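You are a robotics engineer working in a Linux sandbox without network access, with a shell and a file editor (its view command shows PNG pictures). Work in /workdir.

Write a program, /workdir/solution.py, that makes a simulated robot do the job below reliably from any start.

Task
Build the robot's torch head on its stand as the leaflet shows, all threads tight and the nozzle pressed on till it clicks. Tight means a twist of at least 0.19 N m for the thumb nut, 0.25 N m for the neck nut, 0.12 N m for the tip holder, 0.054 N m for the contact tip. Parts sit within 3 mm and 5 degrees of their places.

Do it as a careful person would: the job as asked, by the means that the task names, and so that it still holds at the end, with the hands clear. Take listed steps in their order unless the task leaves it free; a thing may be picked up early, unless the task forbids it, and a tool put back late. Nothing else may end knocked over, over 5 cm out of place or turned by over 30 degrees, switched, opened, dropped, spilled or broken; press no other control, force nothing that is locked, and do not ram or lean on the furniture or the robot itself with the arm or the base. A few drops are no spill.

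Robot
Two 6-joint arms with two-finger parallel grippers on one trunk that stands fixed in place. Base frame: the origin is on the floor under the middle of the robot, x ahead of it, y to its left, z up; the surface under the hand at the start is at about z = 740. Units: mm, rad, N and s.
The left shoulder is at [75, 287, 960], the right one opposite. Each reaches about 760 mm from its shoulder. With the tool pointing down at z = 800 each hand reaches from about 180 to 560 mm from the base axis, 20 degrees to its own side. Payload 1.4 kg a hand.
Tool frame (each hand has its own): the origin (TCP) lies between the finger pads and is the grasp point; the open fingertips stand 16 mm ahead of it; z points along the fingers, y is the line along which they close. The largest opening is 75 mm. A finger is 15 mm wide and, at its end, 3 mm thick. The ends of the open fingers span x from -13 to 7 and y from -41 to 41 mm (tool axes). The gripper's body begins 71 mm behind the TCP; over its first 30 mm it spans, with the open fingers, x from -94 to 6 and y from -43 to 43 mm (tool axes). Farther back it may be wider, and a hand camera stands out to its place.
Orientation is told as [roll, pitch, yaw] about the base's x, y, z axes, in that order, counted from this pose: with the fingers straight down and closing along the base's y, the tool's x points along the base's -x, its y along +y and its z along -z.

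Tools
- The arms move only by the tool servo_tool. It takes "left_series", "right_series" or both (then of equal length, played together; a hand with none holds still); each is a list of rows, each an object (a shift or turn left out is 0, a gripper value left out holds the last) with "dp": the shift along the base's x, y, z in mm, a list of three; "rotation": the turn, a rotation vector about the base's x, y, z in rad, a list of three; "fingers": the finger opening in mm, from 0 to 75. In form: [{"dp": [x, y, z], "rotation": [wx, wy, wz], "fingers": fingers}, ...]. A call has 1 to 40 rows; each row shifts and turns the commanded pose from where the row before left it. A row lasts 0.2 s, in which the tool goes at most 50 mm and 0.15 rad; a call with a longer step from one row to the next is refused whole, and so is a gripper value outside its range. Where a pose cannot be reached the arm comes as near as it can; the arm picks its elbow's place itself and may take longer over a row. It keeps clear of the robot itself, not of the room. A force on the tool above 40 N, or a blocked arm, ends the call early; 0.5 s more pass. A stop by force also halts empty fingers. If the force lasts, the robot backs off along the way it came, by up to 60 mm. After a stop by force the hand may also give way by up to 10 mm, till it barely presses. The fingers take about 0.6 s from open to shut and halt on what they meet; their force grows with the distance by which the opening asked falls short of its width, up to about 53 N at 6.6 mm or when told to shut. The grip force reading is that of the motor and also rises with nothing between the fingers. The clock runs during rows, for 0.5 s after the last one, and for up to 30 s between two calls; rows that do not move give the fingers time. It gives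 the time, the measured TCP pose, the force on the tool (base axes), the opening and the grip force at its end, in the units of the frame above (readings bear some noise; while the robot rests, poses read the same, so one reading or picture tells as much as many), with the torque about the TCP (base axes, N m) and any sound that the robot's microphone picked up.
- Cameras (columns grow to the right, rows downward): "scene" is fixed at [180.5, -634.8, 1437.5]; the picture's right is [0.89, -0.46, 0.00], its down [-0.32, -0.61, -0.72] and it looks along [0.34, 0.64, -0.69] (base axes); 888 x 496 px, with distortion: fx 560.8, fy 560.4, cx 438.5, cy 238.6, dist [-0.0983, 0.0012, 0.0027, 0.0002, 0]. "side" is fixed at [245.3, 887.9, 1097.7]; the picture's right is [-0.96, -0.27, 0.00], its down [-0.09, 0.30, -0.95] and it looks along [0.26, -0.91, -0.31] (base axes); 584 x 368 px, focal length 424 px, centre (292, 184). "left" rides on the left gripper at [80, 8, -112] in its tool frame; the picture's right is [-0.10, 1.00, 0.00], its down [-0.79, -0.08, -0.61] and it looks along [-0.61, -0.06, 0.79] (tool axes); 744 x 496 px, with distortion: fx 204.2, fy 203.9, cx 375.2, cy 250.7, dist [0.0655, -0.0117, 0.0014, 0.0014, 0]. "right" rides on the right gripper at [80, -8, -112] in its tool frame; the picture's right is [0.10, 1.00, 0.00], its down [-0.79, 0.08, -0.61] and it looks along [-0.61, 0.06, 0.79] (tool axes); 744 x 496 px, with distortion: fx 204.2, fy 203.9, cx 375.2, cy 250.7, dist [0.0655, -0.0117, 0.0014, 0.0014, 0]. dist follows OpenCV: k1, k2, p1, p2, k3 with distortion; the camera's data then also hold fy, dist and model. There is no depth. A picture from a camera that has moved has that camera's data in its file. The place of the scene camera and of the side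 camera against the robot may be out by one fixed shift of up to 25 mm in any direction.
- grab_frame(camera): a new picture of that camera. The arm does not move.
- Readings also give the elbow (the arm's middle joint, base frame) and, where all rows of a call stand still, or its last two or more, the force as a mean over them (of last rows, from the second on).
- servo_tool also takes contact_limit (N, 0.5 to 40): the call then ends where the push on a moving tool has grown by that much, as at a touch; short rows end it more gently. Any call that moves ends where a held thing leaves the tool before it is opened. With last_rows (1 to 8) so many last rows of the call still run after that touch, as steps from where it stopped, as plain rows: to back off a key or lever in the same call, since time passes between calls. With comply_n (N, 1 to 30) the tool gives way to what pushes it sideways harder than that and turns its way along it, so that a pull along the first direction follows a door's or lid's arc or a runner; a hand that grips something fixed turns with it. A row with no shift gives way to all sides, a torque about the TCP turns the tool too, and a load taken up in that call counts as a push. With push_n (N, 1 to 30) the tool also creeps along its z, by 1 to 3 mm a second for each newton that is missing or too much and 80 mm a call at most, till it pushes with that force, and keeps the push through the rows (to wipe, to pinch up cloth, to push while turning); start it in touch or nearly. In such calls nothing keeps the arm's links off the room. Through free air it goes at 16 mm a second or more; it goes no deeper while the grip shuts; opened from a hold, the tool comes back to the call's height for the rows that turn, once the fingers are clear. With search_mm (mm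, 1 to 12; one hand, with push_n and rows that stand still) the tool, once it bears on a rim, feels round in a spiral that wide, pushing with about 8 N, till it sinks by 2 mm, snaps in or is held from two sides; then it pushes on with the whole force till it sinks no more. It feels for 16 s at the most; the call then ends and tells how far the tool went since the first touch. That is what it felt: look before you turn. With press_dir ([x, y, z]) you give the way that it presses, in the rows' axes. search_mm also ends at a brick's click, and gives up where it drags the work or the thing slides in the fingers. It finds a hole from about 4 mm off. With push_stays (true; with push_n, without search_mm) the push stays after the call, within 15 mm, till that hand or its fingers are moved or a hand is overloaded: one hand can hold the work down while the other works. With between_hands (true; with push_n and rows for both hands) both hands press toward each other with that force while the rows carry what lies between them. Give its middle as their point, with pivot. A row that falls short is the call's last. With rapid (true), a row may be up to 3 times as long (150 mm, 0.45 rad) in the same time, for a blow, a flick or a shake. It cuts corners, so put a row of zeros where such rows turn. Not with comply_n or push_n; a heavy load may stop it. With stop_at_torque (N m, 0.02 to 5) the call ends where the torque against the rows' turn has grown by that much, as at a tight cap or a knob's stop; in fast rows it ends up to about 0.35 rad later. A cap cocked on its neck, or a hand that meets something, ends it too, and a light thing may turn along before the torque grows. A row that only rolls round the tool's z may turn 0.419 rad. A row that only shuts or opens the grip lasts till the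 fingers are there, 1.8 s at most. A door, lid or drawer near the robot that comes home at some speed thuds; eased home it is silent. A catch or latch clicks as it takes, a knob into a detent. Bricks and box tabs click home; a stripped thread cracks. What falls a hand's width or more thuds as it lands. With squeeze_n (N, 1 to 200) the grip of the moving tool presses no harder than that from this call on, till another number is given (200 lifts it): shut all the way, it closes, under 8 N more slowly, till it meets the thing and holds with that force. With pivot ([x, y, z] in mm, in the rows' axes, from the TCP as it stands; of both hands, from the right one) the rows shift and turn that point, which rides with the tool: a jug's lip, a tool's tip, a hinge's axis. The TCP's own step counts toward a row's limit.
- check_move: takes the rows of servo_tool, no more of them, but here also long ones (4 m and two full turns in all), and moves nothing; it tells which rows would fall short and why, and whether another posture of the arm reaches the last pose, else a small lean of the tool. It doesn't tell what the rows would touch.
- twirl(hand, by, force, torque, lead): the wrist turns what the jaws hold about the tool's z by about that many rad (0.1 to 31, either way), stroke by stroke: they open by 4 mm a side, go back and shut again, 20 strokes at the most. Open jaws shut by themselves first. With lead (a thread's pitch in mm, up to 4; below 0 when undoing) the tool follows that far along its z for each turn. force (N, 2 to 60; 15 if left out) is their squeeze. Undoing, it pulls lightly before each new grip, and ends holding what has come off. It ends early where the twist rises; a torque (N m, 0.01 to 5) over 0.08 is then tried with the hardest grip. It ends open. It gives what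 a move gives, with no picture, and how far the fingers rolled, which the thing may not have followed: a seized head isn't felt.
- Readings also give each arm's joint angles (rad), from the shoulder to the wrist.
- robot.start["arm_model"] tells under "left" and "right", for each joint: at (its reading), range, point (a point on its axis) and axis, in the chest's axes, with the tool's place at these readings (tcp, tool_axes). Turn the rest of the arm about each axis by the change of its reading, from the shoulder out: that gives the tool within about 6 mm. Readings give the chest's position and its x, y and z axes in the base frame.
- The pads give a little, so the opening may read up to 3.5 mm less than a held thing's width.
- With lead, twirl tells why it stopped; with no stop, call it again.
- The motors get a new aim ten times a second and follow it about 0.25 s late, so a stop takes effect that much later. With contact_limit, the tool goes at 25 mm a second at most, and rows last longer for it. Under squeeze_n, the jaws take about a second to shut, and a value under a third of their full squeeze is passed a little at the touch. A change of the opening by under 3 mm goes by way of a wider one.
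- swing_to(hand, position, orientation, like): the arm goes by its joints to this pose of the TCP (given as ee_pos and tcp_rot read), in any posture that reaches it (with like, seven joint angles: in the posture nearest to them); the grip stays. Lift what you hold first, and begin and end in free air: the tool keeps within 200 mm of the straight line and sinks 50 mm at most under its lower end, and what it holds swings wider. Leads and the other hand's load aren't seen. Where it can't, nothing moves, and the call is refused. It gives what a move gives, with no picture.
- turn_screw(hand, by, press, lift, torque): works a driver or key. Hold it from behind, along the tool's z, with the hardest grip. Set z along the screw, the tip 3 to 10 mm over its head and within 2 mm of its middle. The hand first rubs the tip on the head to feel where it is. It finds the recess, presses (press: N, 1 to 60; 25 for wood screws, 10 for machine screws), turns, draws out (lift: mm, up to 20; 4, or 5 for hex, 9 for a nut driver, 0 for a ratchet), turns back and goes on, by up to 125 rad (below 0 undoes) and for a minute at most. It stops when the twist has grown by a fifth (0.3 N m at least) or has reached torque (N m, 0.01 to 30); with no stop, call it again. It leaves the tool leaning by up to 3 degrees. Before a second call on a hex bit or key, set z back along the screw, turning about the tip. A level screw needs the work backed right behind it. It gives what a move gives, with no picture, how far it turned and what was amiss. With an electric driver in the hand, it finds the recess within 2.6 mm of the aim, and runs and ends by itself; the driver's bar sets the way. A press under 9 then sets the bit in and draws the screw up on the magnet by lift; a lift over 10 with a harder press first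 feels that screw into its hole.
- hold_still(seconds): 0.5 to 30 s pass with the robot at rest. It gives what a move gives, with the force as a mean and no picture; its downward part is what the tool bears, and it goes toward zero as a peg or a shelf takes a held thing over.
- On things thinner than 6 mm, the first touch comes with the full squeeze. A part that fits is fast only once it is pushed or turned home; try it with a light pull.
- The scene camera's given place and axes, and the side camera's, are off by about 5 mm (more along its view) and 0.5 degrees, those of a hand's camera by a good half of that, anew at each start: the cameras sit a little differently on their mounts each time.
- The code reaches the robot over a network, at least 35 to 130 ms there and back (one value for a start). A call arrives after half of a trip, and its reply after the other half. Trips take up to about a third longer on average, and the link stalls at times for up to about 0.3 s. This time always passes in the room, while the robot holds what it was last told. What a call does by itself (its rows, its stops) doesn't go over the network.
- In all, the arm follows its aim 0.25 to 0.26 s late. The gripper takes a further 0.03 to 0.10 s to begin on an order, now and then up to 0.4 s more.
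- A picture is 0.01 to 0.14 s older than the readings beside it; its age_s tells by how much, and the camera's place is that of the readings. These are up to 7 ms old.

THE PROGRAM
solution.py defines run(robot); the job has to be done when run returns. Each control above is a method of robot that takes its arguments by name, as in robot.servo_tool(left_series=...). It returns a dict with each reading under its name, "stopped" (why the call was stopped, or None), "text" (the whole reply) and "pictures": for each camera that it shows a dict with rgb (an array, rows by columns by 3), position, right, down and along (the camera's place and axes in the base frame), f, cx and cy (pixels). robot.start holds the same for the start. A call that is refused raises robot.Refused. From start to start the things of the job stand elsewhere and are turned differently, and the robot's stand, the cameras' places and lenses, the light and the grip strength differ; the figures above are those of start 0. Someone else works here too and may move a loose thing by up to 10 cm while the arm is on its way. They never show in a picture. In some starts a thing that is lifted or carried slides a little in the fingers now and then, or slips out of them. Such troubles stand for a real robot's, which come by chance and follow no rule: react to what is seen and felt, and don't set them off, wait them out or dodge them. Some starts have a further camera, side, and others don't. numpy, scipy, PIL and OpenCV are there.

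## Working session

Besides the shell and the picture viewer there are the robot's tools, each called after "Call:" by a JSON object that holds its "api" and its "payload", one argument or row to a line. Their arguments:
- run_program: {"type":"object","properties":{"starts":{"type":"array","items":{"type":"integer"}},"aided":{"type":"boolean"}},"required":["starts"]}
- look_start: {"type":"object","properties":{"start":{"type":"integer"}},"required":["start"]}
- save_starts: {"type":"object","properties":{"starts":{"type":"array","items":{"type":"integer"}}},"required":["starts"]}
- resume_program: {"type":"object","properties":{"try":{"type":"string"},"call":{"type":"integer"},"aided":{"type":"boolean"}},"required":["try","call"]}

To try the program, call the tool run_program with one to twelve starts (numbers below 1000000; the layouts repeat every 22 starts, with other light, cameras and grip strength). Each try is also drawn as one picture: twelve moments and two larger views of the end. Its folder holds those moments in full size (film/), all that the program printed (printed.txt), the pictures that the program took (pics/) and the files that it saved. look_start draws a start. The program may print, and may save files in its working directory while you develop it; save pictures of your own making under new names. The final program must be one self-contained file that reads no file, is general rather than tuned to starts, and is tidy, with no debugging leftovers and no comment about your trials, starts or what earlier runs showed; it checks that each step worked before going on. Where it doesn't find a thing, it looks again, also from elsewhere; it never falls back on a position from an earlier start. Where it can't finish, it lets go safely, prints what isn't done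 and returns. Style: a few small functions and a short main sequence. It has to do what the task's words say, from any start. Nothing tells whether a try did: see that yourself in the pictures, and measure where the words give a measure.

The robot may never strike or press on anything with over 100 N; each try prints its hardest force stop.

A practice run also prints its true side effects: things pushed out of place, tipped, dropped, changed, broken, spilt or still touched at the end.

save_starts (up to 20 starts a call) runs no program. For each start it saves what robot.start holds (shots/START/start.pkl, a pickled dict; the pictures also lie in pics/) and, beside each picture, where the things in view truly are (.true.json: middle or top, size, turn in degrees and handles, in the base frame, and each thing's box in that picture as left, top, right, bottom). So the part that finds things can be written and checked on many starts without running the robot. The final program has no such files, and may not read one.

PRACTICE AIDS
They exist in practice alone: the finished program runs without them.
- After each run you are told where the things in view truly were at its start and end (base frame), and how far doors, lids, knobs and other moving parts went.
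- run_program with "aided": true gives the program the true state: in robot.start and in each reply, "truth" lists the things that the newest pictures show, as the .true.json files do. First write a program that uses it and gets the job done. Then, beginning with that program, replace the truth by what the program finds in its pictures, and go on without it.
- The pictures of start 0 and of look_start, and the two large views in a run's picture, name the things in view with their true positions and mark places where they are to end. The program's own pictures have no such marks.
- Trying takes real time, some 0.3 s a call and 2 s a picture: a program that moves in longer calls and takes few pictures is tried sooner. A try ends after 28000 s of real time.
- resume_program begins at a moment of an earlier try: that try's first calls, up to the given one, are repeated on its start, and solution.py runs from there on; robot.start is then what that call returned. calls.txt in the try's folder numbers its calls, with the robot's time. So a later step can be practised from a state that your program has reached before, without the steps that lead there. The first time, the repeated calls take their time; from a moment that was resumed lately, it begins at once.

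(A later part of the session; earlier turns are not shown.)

View /workdir/v/a.png

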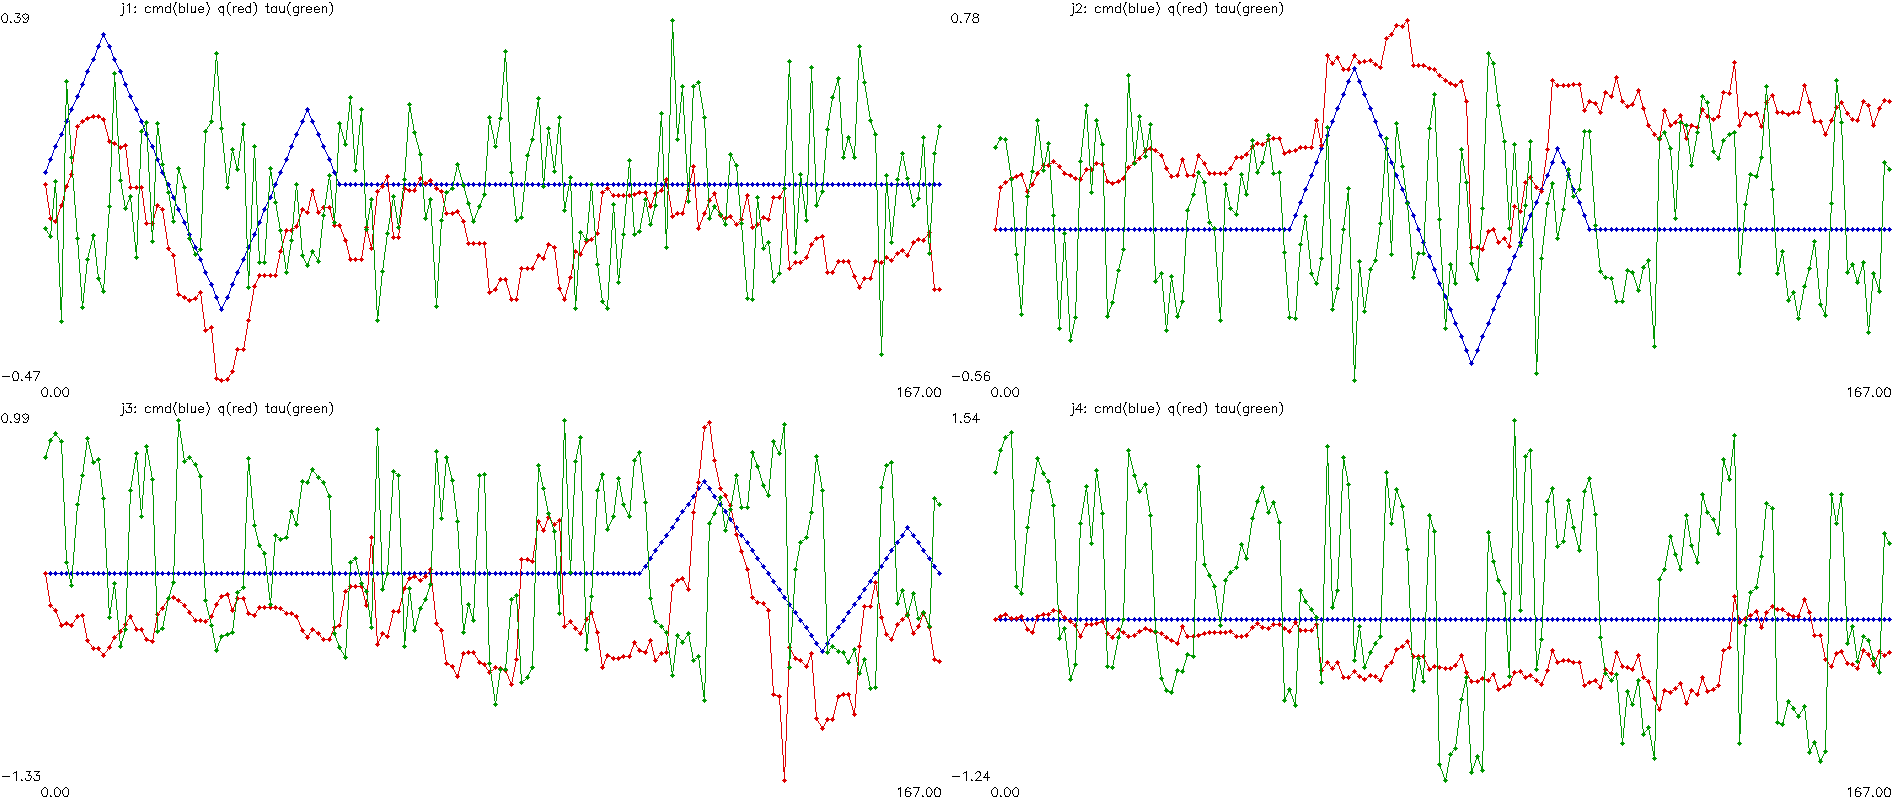

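```bash
cd /workdir && ls && wc -l src/*.py *.py
```

```text
M_005_start0.pkl
M_005_start2.pkl
T_005_start0.pkl
T_005_start2.pkl
X_005_start0.pkl
__pycache__
ba.py
dims.py
exp.py
exp_survey.py
fitk.py
kin.py
lab.py
lib0.py
mask_left.png
mask_right.png
mk.sh
mkstate.py
off.py
pics
plot.py
prof.py
rect.py
runs
sfm.py
shots
show.py
solution.py
src
start0
t1.py
t10.py
t11.py
t12.py
t2.py
t3.py
t4.py
t5.py
t6.py
t7.py
t8.py
t9.py
v
vis.py
   123 src/a_geom.py
   153 src/b_arm.py
   153 src/c_bench.py
   170 src/d_shape.py
    28 src/dev.py
    33 src/e_parts.py
    78 src/f_plan.py
   118 src/g_cell.py
    36 ba.py
    28 dims.py
    10 exp.py
    17 exp_survey.py
    41 fitk.py
    50 kin.py
    28 lab.py
    22 lib0.py
    12 mkstate.py
    62 off.py
    10 plot.py
    34 prof.py
    17 rect.py
    42 sfm.py
     9 show.py
   894 solution.py
    15 t1.py
    14 t10.py
     9 t11.py
    11 t12.py
    29 t2.py
    10 t3.py
    25 t4.py
    12 t5.py
    11 t6.py
    15 t7.py
    11 t8.py
    21 t9.py
    21 vis.py
  2372 total
```

```bash
cd /workdir && cat src/a_geom.py src/b_arm.py
```

```text
"""Builds the robot torch head on its stand, in the order of the leaflet.

Lengths are mm and angles rad. A pose is a pair (position, rotation matrix) in the bench's frame.
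"""
import itertools

import cv2
import numpy as np
from scipy import ndimage
from scipy.spatial import ConvexHull
from scipy.spatial.transform import Rotation

TABLE = 740.0
UP = np.array([0.0, 0.0, 1.0])
DOWN = np.diag([-1.0, 1.0, -1.0])
JOINTS = [0, 1, 3, 4, 5, 6]
norm = np.linalg.norm


class Trouble(Exception):
    """A step that did not work out."""


# ---------------------------------------------------------------- geometry

def turn(vector):
    return cv2.Rodrigues(np.asarray(vector, float))[0]


def turn_between(a, b):
    """The rotation vector that takes the axes a to the axes b."""
    return Rotation.from_matrix(b @ np.swapaxes(a, -1, -2)).as_rotvec()


def tool_axes(yaw, pitch):
    """Fingers that close along a level line and lean from straight down toward the heading yaw."""
    return turn([0, 0, yaw]) @ turn([0, -pitch, 0]) @ DOWN


def gap(a, b):
    """The shift and the turn from pose a to pose b, as six numbers."""
    return np.r_[b[0] - a[0], turn_between(a[1], b[1])]


def moved(pose, step):
    return pose[0] + step[:3], turn(step[3:]) @ pose[1]


def shifted(pose, shift):
    return pose[0] + shift, pose[1]


def attach(pose, local):
    return pose[0] + pose[1] @ local[0], pose[1] @ local[1]


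def inverse(pose):
    return -pose[1].T @ pose[0], pose[1].T


def line(a, b, mm, rad):
    """Poses from a (left out) to b, at most so far apart."""
    step = gap(a, b)
    n = int(max(norm(step[:3]) / mm, norm(step[3:]) / rad)) + 1
    return [moved(a, step * (i + 1) / n) for i in range(n)]


def wrapped(angle, period=2 * np.pi):
    return (angle + period / 2) % period - period / 2


def derivative(function, x, step=1e-4):
    """The value of a function of a vector, and its Jacobian."""
    value = function(x)
    return value, np.stack([(function(x + step * e) - value) / step for e in np.eye(len(x))], -1)


# ---------------------------------------------------------------- pictures

class View:
    """A picture with the pose of its camera."""

    def __init__(self, picture):
        self.rgb = np.asarray(picture["rgb"], np.float32)
        axes = np.array([picture["right"], picture["down"], picture["along"]], float).T
        self.pose = np.array(picture["position"], float), Rotation.from_matrix(axes).as_matrix()
        self.focal = np.array([picture["f"], picture.get("fy", picture["f"])])
        self.centre = np.array([picture["cx"], picture["cy"]])
        self.hands, self.slopes = [], None
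        self.dist = np.array(picture.get("dist", np.zeros(5)), float)

    def project(self, points):
        q = (points - self.pose[0]) @ self.pose[1]
        depth = np.maximum(q[..., 2], 1e-3)
        x, y = q[..., 0] / depth, q[..., 1] / depth
        r2 = x * x + y * y
        k1, k2, p1, p2, _ = self.dist
        gain = 1 + r2 * (k1 + r2 * k2)
        pixels = np.stack([x * gain + 2 * p1 * x * y + p2 * (r2 + 2 * x * x),
                           y * gain + 2 * p2 * x * y + p1 * (r2 + 2 * y * y)], -1) * self.focal + self.centre
        pixels[r2 > 4.2] = -1e4
        return pixels

    def sight(self, points):
        """Directions to points in the camera's axes, at unit depth."""
        q = (points - self.pose[0]) @ self.pose[1]
        return q / q[..., 2:]


def sample(image, pixels, outside=0):
    """The image's values at pixels of any shape."""
    flat = pixels.reshape(-1, 2).astype(np.float32)
    padded = np.vstack([flat, np.zeros((1024 - len(flat) % 1024, 2), np.float32)]).reshape(-1, 1024, 2)
    values = cv2.remap(image, padded, None, cv2.INTER_LINEAR, borderValue=(outside,) * 4)
    return values.reshape(-1, *image.shape[2:])[:len(flat)].reshape(pixels.shape[:-1] + image.shape[2:])


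def blur(image, sigma):
    return cv2.GaussianBlur(image, (0, 0), sigma)


def disc(radius):
    return cv2.getStructuringElement(cv2.MORPH_ELLIPSE, (2 * radius + 1,) * 2)


# ---------------------------------------------------------------- the arms

# An arm's errors: joint zeros, camera shift and turn, base shift and tilt, sag of joints 2 to 5 per N m.
ERROR_SPREAD = np.r_[[0.03] * 6, [2.5] * 3, [0.005] * 3, [3.0] * 3, [0.015] * 2, 0.001, 0.002, 0.006, 0.015]
LINK_WEIGHTS = np.array([14.4, 9.6, 4.6, 3.9, 6.9])
STICKING = np.radians([0.03, 0.15, 0.03, 0.42, 0.35, 0.5])
FULL_OPEN = 75.0


class Chain:
    """An arm's kinematics, as its motors read them and as they truly are."""

    def __init__(self, model, chest):
        self.zero = np.array(model["at"])[JOINTS]
        self.range = np.array(model["range"])[JOINTS]
        self.points = np.array(model["point"])[JOINTS] + chest
        self.axes = np.array(model["axis"])[JOINTS]
        self.axes /= norm(self.axes, axis=1, keepdims=True)
        self.tool = np.array(model["tcp"]) + chest, Rotation.from_matrix(np.transpose(model["tool_axes"])).as_matrix()
        self.base = self.points[0]

    def forward(self, q):
        """The tool's pose, and a point and the direction of each joint's axis."""
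        shift, axes, points, directions = np.zeros(3), np.eye(3), np.empty((6, 3)), np.empty((6, 3))
        for i in range(6):
            points[i], directions[i] = axes @ self.points[i] + shift, axes @ self.axes[i]
            axes = axes @ turn(self.axes[i] * (q[i] - self.zero[i]))
            shift = points[i] - axes @ self.points[i]
        return attach((shift, axes), self.tool), points, directions

    def true_pose(self, q, errors):
        tool, points, directions = self.forward(q)
        masses = np.vstack([(points[1:4] + points[2:5]) / 2, points[5], tool[0] + tool[1] @ [-40, 0, -90]])
        sag = np.zeros(6)
        for i in range(1, 5):
            lever = LINK_WEIGHTS[i - 1:] @ (masses[i - 1:] - points[i]) / 1000
            sag[i] = errors[16 + i] * (lever[0] * directions[i, 1] - lever[1] * directions[i, 0])
        position, axes = self.forward(q + errors[:6] + sag)[0]
        tilt = turn(np.r_[errors[15:17], 0])
        return tilt @ (position - self.base) + self.base + errors[12:15], tilt @ axes

    def solve(self, pose, q, errors=None):
        """Joint angles near q that reach the pose (the true one, if errors are given), or None."""
        scale = np.array([1, 1, 1, 200, 200, 200])
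        for _ in range(30):
            tool, points, directions = self.forward(q)
            miss = gap(tool if errors is None else self.true_pose(q, errors), pose) * scale
            if np.abs(miss).max() < 0.02:
                return q
            slope = np.vstack([np.cross(directions, tool[0] - points).T, 200 * directions.T])
            step = np.linalg.solve(slope.T @ slope + 9 * np.eye(6), slope.T @ miss)
            q = np.clip(q + step * min(1, 0.5 / np.abs(step).max()), *self.range.T)
        return None


class Arm:
    """One arm, told and asked in true poses."""

    def __init__(self, robot, side):
        self.robot, self.side, self.sign = robot, side, 1 if side == "left" else -1
        self.chain = Chain(robot.start["arm_model"][side], np.array(robot.start["chest position"]))
        self.errors = np.zeros(len(ERROR_SPREAD))
        self.mount = None
        self.offset = np.zeros(6)
        self.holds = self.held = None
        self.note(robot.start)
        self.aim = self.q

    def note(self, reply):
        self.reply = reply
        axes = Rotation.from_euler("xyz", self.read("tcp_rot")).as_matrix() @ DOWN
        self.read_pose = self.read("ee_pos"), axes
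        coarse = self.read("joint angles")[JOINTS]
        fine = self.chain.solve(self.read_pose, coarse)
        self.q = coarse if fine is None else fine

    def read(self, name):
        return np.array(self.reply[f"{self.side}_{name}"], float)

    @property
    def pose(self):
        return moved(self.chain.true_pose(self.q, self.errors), self.offset)

    @property
    def opening(self):
        return float(self.read("opening"))

    def joints_for(self, pose, near=None):
        return self.chain.solve(moved(pose, -self.offset), self.q if near is None else near, self.errors)

    def reach(self, pose):
        """Joint angles that reach the pose at ease, or None."""
        wrist = attach(pose, ([-44, 0, -166], np.eye(3)))[0] - self.chain.base
        if norm(wrist) > 640:
            return None
        bearing = np.arctan2(wrist[1], wrist[0])
        roll = wrapped(np.arctan2(-pose[1][0, 1], pose[1][1, 1]) - bearing)
        q = self.joints_for(pose, np.array([-bearing, 0.6, 1.2, 0.9, 1.57, 0.8 * roll]))
        margin = np.array([0.1, 0.1, 0.2, 0.04, 0.1, 0.05])
        return q if q is not None and np.all(np.abs(q - self.chain.range.mean(1))
                                             < np.ptp(self.chain.range, axis=1) / 2 - margin) else None

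    def camera_pose(self, tool, errors):
        return attach(tool, (self.mount[0] + errors[6:9], turn(errors[9:12]) @ self.mount[1]))

    def trust(self, view):
        """Takes the view's pose as the truth about the hand."""
        tool = attach(view.pose, inverse(self.camera_pose(standing(0, 0, 0), self.errors)))
        self.offset = gap(self.chain.true_pose(self.q, self.errors), tool)

    def send(self, aims, wait=0, fingers=None, **options):
        """Leads the command through these joint angles, then rests for some rows."""
        rows, last = [], self.chain.forward(self.aim)[0]
        for q in aims:
            for pose in line(last, self.chain.forward(q)[0], 45, 0.14):
                step, last = gap(last, pose), pose
                rows.append({"dp": step[:3].tolist(), "rotation": step[3:].tolist()})
            self.aim = q
        rows += [{"dp": [0, 0, 0]} for _ in range(wait)]
        if fingers is not None:
            rows[0]["fingers"] = float(fingers)
        for first in range(0, len(rows), 40):
            self.note(self.robot.servo_tool(**{f"{self.side}_series": rows[first:first + 40]}, **options))
            if self.reply["stopped"]:
                self.aim = self.q
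                break
        return self.reply["stopped"]

    def follow(self, poses, wait=3, **options):
        """Goes through true poses, a row for each, ahead of each joint by what its friction holds back."""
        aims, q = [], self.q
        for pose in poses:
            last, q = q, self.joints_for(pose, q)
            if q is None:
                raise Trouble(f"the {self.side} arm does not reach {pose[0].round()}")
            aims.append(q + STICKING * np.clip((q - last) / 0.002, -1, 1))
        return self.send(aims, wait, **options)

    def go(self, pose, mm=30, rad=0.1, **options):
        return self.follow(line(self.pose, pose, mm, rad), **options)

    def look(self):
        """A picture from the hand, placed by the kinematics."""
        view = View(self.robot.grab_frame(camera=self.side)["pictures"][self.side])
        if self.mount is None:
            self.mount = attach(inverse(self.read_pose), view.pose)
        q = self.chain.solve(attach(view.pose, inverse(self.mount)), self.q)
        view.arm, view.q = self, self.q if q is None else q
        view.pose = self.camera_pose(moved(self.chain.true_pose(view.q, self.errors), self.offset), self.errors)
        balance(view)
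        return view
```

```bash
cd /workdir && cat src/c_bench.py src/d_shape.py
```

```text
# ---------------------------------------------------------------- the bench as a measuring surface

BENCH_COLOUR = np.array([80.0, 96.0, 72.0])
CELL = 1.25
GRID = np.stack([*np.meshgrid(np.arange(170, 900, CELL), np.arange(-720, 820, CELL), indexing="ij")], -1)
GRID = np.concatenate([GRID, np.full_like(GRID[..., :1], TABLE)], -1).astype(np.float32)


def greenness(rgb):
    logs = np.log(rgb + 4)
    return logs[..., 1] - (logs[..., 0] + logs[..., 2]) / 2


def balance(view):
    """Scales the picture's colours so that the bench has its usual one, and marks the bench's pixels."""
    soft = blur(view.rgb, 1.0)
    green = (greenness(soft) > 0.12) & (soft[..., 1] > 25) & (soft[..., 1] > soft[..., 0])
    if green.sum() > 2000:
        view.rgb = view.rgb * (BENCH_COLOUR / np.median(soft[green], axis=0)).astype(np.float32)
    soft = blur(view.rgb, 0.6)
    view.bench = (greenness(soft) > 0.115) & (soft[..., 1] > 1.07 * soft[..., 0]) & (soft[..., 1] > 14)


def texture(view):
    """The bench's grain as seen from straight above: grid window, grain and its weight."""
    height = view.pose[0][2] - TABLE
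    reach = 2.8 * height + 30
    low = np.maximum((view.pose[0][:2] - reach - GRID[0, 0, :2]) / CELL, 0).astype(int)
    high = np.maximum((view.pose[0][:2] + reach - GRID[0, 0, :2]) / CELL, low + 16).astype(int)
    window = np.s_[low[0]:high[0], low[1]:high[1]]
    pixels, distance = view.project(GRID[window]), norm(GRID[window] - view.pose[0], axis=-1)
    clear = cv2.erode(view.bench.astype(np.float32), disc(3))
    seen = ((sample(clear, pixels) > 0.99) & (distance < reach)).astype(np.float32)
    light = sample(np.log(view.rgb.sum(-1) + 10), pixels) * seen
    fine, coarse = (blur(light, s) / (blur(seen, s) + 1e-4) for s in (0.8, 5))
    weight = seen * blur(seen, 3) ** 2 * np.minimum(1, 5e4 * height / distance ** 3 * 1.5)
    return window, (fine - coarse) * seen, weight.astype(np.float32)


def specks(view):
    """Features of the grain: where they seem to lie, their lines of sight, and their descriptors."""
    window, grain, weight = texture(view)
    image = np.clip(128 + 1100 * grain, 0, 255).astype(np.uint8)
    keys, codes = cv2.SIFT_create(1200, contrastThreshold=0.02).detectAndCompute(
        image, cv2.erode((weight > 0).astype(np.uint8), disc(3)))
    points = np.tile(GRID[window][0, 0].astype(float), (len(keys), 1))
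    points[:, :2] += CELL * (np.reshape([key.pt[::-1] for key in keys], (-1, 2)) - 0.25)
    return points, view.sight(points), codes


def common_specks(a, b):
    """The lines of sight, in each of two pictures, to the features that both show."""
    pairs = np.zeros((0, 2), int)
    if min(len(a[0]), len(b[0])) > 20:
        near = (norm(a[0][:, None, :2] - b[0][None, :, :2], axis=-1) < 110).astype(np.uint8)
        best = [m[0] for m in cv2.BFMatcher().knnMatch(a[2], b[2], 2, mask=near)
                if len(m) == 2 and m[0].distance < 0.78 * m[1].distance]
        if len(best) >= 14:
            pairs = np.array([(m.queryIdx, m.trainIdx) for m in best])
            good = cv2.findHomography(a[0][pairs[:, 0], :2], b[0][pairs[:, 1], :2], cv2.RANSAC, 1.5)[1].ravel() > 0
            pairs = pairs[good & (good.sum() >= 14)]
    pairs = pairs[::len(pairs) // 80 + 1]
    return a[1][pairs[:, 0]], b[1][pairs[:, 1]]


def disagreement(poses, sights):
    """How far, in pixels, two cameras disagree about points on the bench."""
    rays = [sight @ axes.T for (_, axes), sight in zip(poses, sights)]
    points = sum(at + ray * (TABLE - at[2]) / ray[:, 2:] for (at, _), ray in zip(poses, rays)) / 2
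    seen = [(points - at) @ axes for at, axes in poses]
    return 204 * np.hstack([(q / q[:, 2:] - sight)[:, :2] for q, sight in zip(seen, sights)])


def calibrate(arms, views):
    """Finds the true pose of each view and the errors of each arm from the grain that the views share."""
    features = [specks(view) for view in views]
    ties = [(i, j, common_specks(features[i], features[j])) for i in range(len(views)) for j in range(i)]
    ties = [tie for tie in ties if len(tie[2][0])]
    count, size = 6 * len(views), len(ERROR_SPREAD)
    play = np.array([0.5, 0.5, 0.4, 0.0015, 0.0015, 0.002])
    for tolerance in (40, 20, 8, 3, 1.5, 0.8, 0.6, 0.6):
        normal, pull = np.zeros((count + 2 * size,) * 2), np.zeros(count + 2 * size)

        def add(index, miss, slope):
            normal[np.ix_(index, index)] += slope.T @ slope
            pull[index] -= slope.T @ miss

        for i, j, sights in ties:
            miss, slope = derivative(lambda x: disagreement(
                [moved(views[i].pose, x[:6]), moved(views[j].pose, x[6:])], sights), np.zeros(12), 1e-6)
            weight = 2 / np.hypot(1, norm(miss, axis=1, keepdims=True) / tolerance)
            add(np.r_[6 * i:6 * i + 6, 6 * j:6 * j + 6], (miss * weight).ravel(),
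                (slope * weight[..., None]).reshape(-1, 12))
        for k, arm in enumerate(arms):
            index = count + k * size + np.arange(size)
            add(index, arm.errors / ERROR_SPREAD, np.diag(1 / ERROR_SPREAD))
            for i, view in enumerate(views):
                if view.arm is arm:
                    miss, slope = derivative(lambda e: gap(view.pose, arm.camera_pose(
                        arm.chain.true_pose(view.q, e), e)) / play, arm.errors, 1e-6)
                    add(np.r_[6 * i:6 * i + 6, index], miss, np.hstack([-np.diag(1 / play), slope]))
        step = np.linalg.solve(normal, pull)
        for view, change in zip(views, step[:count].reshape(-1, 6)):
            view.pose = moved(view.pose, change)
        for arm, change in zip(arms, step[count:].reshape(2, -1)):
            arm.errors = arm.errors + change
    tied = {i for tie in ties for i in tie[:2]}
    return [view for i, view in enumerate(views) if i in tied]


class Bench:
    """A map of the bench's grain, by which a picture tells exactly where its camera was."""

    def __init__(self, views):
        self.total, self.weight = (np.zeros(GRID.shape[:2], np.float32) for _ in range(2))
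        for view in views:
            self.add(view)

    def add(self, view):
        window, grain, weight = texture(view)
        self.total[window] += grain * weight
        self.weight[window] += weight

    def place(self, view):
        """Corrects the view's pose; tells how well the grain then agrees (0 to 1)."""
        window, grain, weight = texture(view)
        known = self.total[window] / (self.weight[window] + 0.02)
        weight = weight * self.weight[window] / (self.weight[window] + 0.1)
        cells = np.argwhere(weight > 0.03)
        if len(cells) < 1500:
            return 0.0
        cells = cells[::len(cells) // 40000 + 1]
        guess, origin = view.pose, GRID[window][0, 0, :2]
        sights, weight = view.sight(GRID[window][tuple(cells.T)]), weight[tuple(cells.T)]
        stiffness = np.diag(1 / np.array([1.5, 1.5, 0.8, 0.004, 0.004, 0.004]) ** 2)
        for sigma in (2.5, 2.5, 1.2, 1.2, 0.5, 0.5, 0.5):
            seen, model = blur(grain, sigma)[tuple(cells.T)], blur(known, sigma)
            rays = sights @ view.pose[1].T
            rays *= (TABLE - view.pose[0][2]) / rays[:, 2:]
            value, gx, gy = sample(np.dstack([model, *np.gradient(model, CELL)]),
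                                   ((view.pose[0][:2] + rays[:, :2] - origin) / CELL)[:, ::-1]).T
            along = np.c_[gx, gy, -(gx * rays[:, 0] + gy * rays[:, 1]) / rays[:, 2]]
            slope, miss = np.hstack([along, np.cross(rays, along)]), seen - value
            noise = 1.5 * np.median(np.abs(miss)) + 1e-6
            trust = weight / (1 + (miss / (3 * noise)) ** 2) / (12 * noise ** 2)
            view.pose = moved(view.pose, np.linalg.solve(
                (slope.T * trust) @ slope + stiffness, slope.T @ (trust * miss) - stiffness @ gap(guess, view.pose)))
        agreement = (trust * seen) @ value / np.sqrt((trust @ seen ** 2) * (trust @ value ** 2) + 1e-12)
        if agreement < 0.3:
            view.pose = guess
        return agreement


# ---------------------------------------------------------------- shapes, and fitting them to pictures

class Solid:
    """An upright solid: a profile of (radius, height) swept round a rectangle of half sizes core."""

    def __init__(self, profile, core=(0, 0), at=(0, 0), bore=0.0):
        self.radii, self.heights = np.array(profile, float).T
        self.core, self.at, self.bore = np.array(core, float), np.array(at, float), bore
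        rims = [*profile, (bore, self.heights[-1])] if bore else profile
        self.rims = np.vstack([self.rim(*rim) for rim in rims])

    def rim(self, radius, height):
        """Points and tangents round the solid."""
        angles = (np.arange(80) + 0.5) * np.pi / 40
        ring = np.c_[np.cos(angles), np.sin(angles)]
        loop = radius * ring + self.core * np.sign(ring) + self.at
        loop = np.vstack([loop, loop[:1]])
        length = np.r_[0, np.cumsum(norm(np.diff(loop, axis=0), axis=1))]
        along = np.arange(0.3, length[-1] - 0.3, max(1.2, length[-1] / 150))
        here, ahead = (np.c_[np.interp(s, length, loop[:, 0]), np.interp(s, length, loop[:, 1]), 0 * s + height]
                       for s in (along, along + 0.1))
        return np.hstack([here, (ahead - here) * 10])

    def edges(self, eye):
        """The rims and the sides' outlines from an eye."""
        z = np.arange(self.heights[0] + 0.9, self.heights[-1] - 0.5, 1.2)
        radius = np.interp(z, self.heights, self.radii)
        slope = np.clip((np.interp(z + 0.01, self.heights, self.radii) - radius) / 0.01, -1, 1)
        found = [self.rims]
        for corner in np.unique(self.core * [[1, 1], [1, -1], [-1, 1], [-1, -1]] + 0.0, axis=0) + self.at:
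            away = eye[:2] - corner
            cosine = (radius + slope * (eye[2] - z)) / norm(away)
            for side in (1, -1):
                angle = np.arctan2(away[1], away[0]) + side * np.arccos(np.clip(cosine, -1, 1))
                ring = np.c_[np.cos(angle), np.sin(angle)]
                edge = np.c_[corner + radius[:, None] * ring, z, slope[:, None] * ring, 0 * z + 1]
                found.append(edge[np.abs(cosine) < 1])
        return np.vstack(found)

    def distance(self, points):
        """Roughly how far points lie outside the solid (below zero within it)."""
        radius = norm(np.maximum(np.abs(points[..., :2] - self.at) - self.core, 0), axis=-1)
        z = points[..., 2]
        side = radius - np.interp(z, self.heights, self.radii)
        end = np.maximum(self.heights[0] - z, z - self.heights[-1])
        return np.where((side > 0) & (end > 0), np.hypot(side, end), np.maximum(side, end))


class Wedge:
    """The convex solid round some upright rectangles, each given as (z, x from, x to, y from, y to)."""

    def __init__(self, *levels):
        self.planes = np.unique(ConvexHull([(x, y, z) for z, *sides in levels for x in sides[:2] for y in sides[2:]]
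                                           ).equations.round(6), axis=0)

    def distance(self, points):
        return (points @ self.planes[:, :3].T + self.planes[:, 3]).max(-1)


def hand_shape(opening):
    fingers = [Wedge((17, -6, 7, side * opening / 2, side * (opening / 2 + 4)),
                     (-72, -72, 7, side * opening / 2, side * (opening / 2 + 38))) for side in (1, -1)]
    return [*fingers, Wedge((-68, -95, 7, -46, 46), (-105, -95, 7, -46, 46)), tube(30, -260, -100, at=(-44, 0))]


def distance_to(shape, pose, points):
    local = (points - pose[0]) @ pose[1]
    return np.min([solid.distance(local) for solid in shape], axis=0)


def standing(x, y, z, yaw=0.0):
    return np.array([x, y, z], float), turn([0, 0, yaw])


def heading(pose):
    return np.arctan2(pose[1][1, 0] - pose[1][0, 1], pose[1][0, 0] + pose[1][1, 1])


def visible_edges(things, view, others=(), within=None):
    """Points on the things' edges that the view shows, and the normals of these edges in the picture.

    A thing is a pair (shape, pose); others only hide, and within is a ball (middle, radius) to keep to.
    """
    edges = np.vstack([solid.edges((view.pose[0] - at) @ axes).reshape(-1, 2, 3) @ axes.T + [at, 0 * at]
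                       for shape, (at, axes) in things for solid in shape])
    if within is not None:
        edges = edges[norm(edges[:, 0] - within[0], axis=1) < within[1]]
    pixels = view.project(edges[:, 0])
    along = view.project(edges[:, 0] + 0.1 * edges[:, 1]) - pixels
    seen = np.all((pixels > 4) & (pixels < np.subtract(view.rgb.shape[1::-1], 5)), axis=1) & (norm(along, axis=1) > 1e-3)
    points, along = edges[seen, 0], along[seen]
    for thing in [*things, *others, *view.hands]:
        rays = view.pose[0] - points
        steps = np.minimum(np.r_[0, np.geomspace(0.8, 200, 36)] / norm(rays, axis=1, keepdims=True), 0.8)
        seen = distance_to(*thing, points[:, None] + steps[..., None] * rays[:, None]).min(1) > -0.3
        points, along = points[seen], along[seen]
    return points, along[:, ::-1] * [1, -1] / norm(along, axis=1, keepdims=True)


def contrast(view, pixels, normals):
    """How sharply the colour changes at these pixels along these normals."""
    if view.slopes is None:
        tone = blur(np.sqrt(view.rgb + 2), 0.7)
        tone = 2.5 * tone - 1.5 * tone.mean(-1, keepdims=True)
        gy, gx = np.gradient(tone, axis=(0, 1))
        view.slopes = np.dstack([(gx * gx).sum(-1), 2 * (gx * gy).sum(-1), (gy * gy).sum(-1)])
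    xx, xy, yy = np.moveaxis(sample(view.slopes, pixels), -1, 0)
    nx, ny = normals[..., 0], normals[..., 1]
    return np.sqrt(np.maximum(xx * nx * nx + xy * nx * ny + yy * ny * ny, 0))


def displaced(pose, step, about):
    """The pose after a step that turns about another point."""
    axes = turn(step[3:])
    return about + step[:3] + axes @ (pose[0] - about), axes @ pose[1]


def edge_scores(things, views, steps, **seeing):
    """For each small step of the things, the share of their edges that the views bear out."""
    total, count = np.zeros(len(steps)), 0
    for view in views:
        points, normals = visible_edges(things, view, **seeing)
        points, normals = points[::len(points) // 250 + 1], normals[::len(points) // 250 + 1]
        tried = points + steps[:, None, :3] + np.cross(steps[:, None, 3:], points - things[0][1][0])
        strength = contrast(view, view.project(tried), normals)
        total, count = total + (strength / (strength + 0.8)).sum(1), count + len(points)
    return total / max(count, 1)


def fit(things, views, spread, **seeing):
    """The step, about the first thing's origin, after which the things' edges match the views best, and its score.

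    The columns of spread are the steps (shift and turn) by which the things are likely to be off.
    """
    ways, origin = spread.shape[1], things[0][1][0]
    tries = np.random.default_rng(0).normal(size=(min(5 ** (ways + 1), 1500), ways))
    scores = edge_scores(things, views, tries @ spread.T, **seeing)
    x = tries[np.argmax(scores - 0.004 * (tries ** 2).sum(1))]
    offsets = np.arange(-3.5, 3.6, 0.25)
    for width in (1.2, 0.8, 0.6):
        now = [(shape, displaced(pose, spread @ x, origin)) for shape, pose in things]
        rows, strengths = [], []
        for view in views:
            points, normals = visible_edges(now, view, **seeing)
            pixels, slope = derivative(lambda d: view.project(
                points + spread[:3] @ d + np.cross(spread[3:] @ d, points - now[0][1][0])), np.zeros(ways))
            rows.append(np.einsum("ni,nij->nj", normals, slope))
            strengths.append(contrast(view, pixels[:, None] + offsets[:, None] * normals[:, None], normals[:, None]))
        rows, strengths, step = np.vstack(rows), np.vstack(strengths) ** 2, np.zeros(ways)
        for _ in range(12):
            weights = strengths * np.exp(-0.5 * ((offsets - (rows @ step)[:, None]) / width) ** 2)
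            total = weights.sum(1) + 1e-9
            trust = total / (total + 2.5 * width) / 1.5
            pull = rows.T @ (trust * (weights @ offsets) / total) - x
            step = np.linalg.solve((rows.T * trust) @ rows + np.eye(ways), pull)
        x = x + step
    now = [(shape, displaced(pose, spread @ x, origin)) for shape, pose in things]
    return spread @ x, edge_scores(now, views, np.zeros((1, 6)), **seeing)[0]


def fitted(shape, pose, views, spread, **seeing):
    step, score = fit([(shape, pose)], views, spread, **seeing)
    return moved(pose, step), score


def leeway(*sizes):
    """A spread for fit: so far along x, y, z and about them."""
    return np.diag(np.r_[sizes, [0] * (6 - len(sizes))])[:, np.flatnonzero(sizes)]
```

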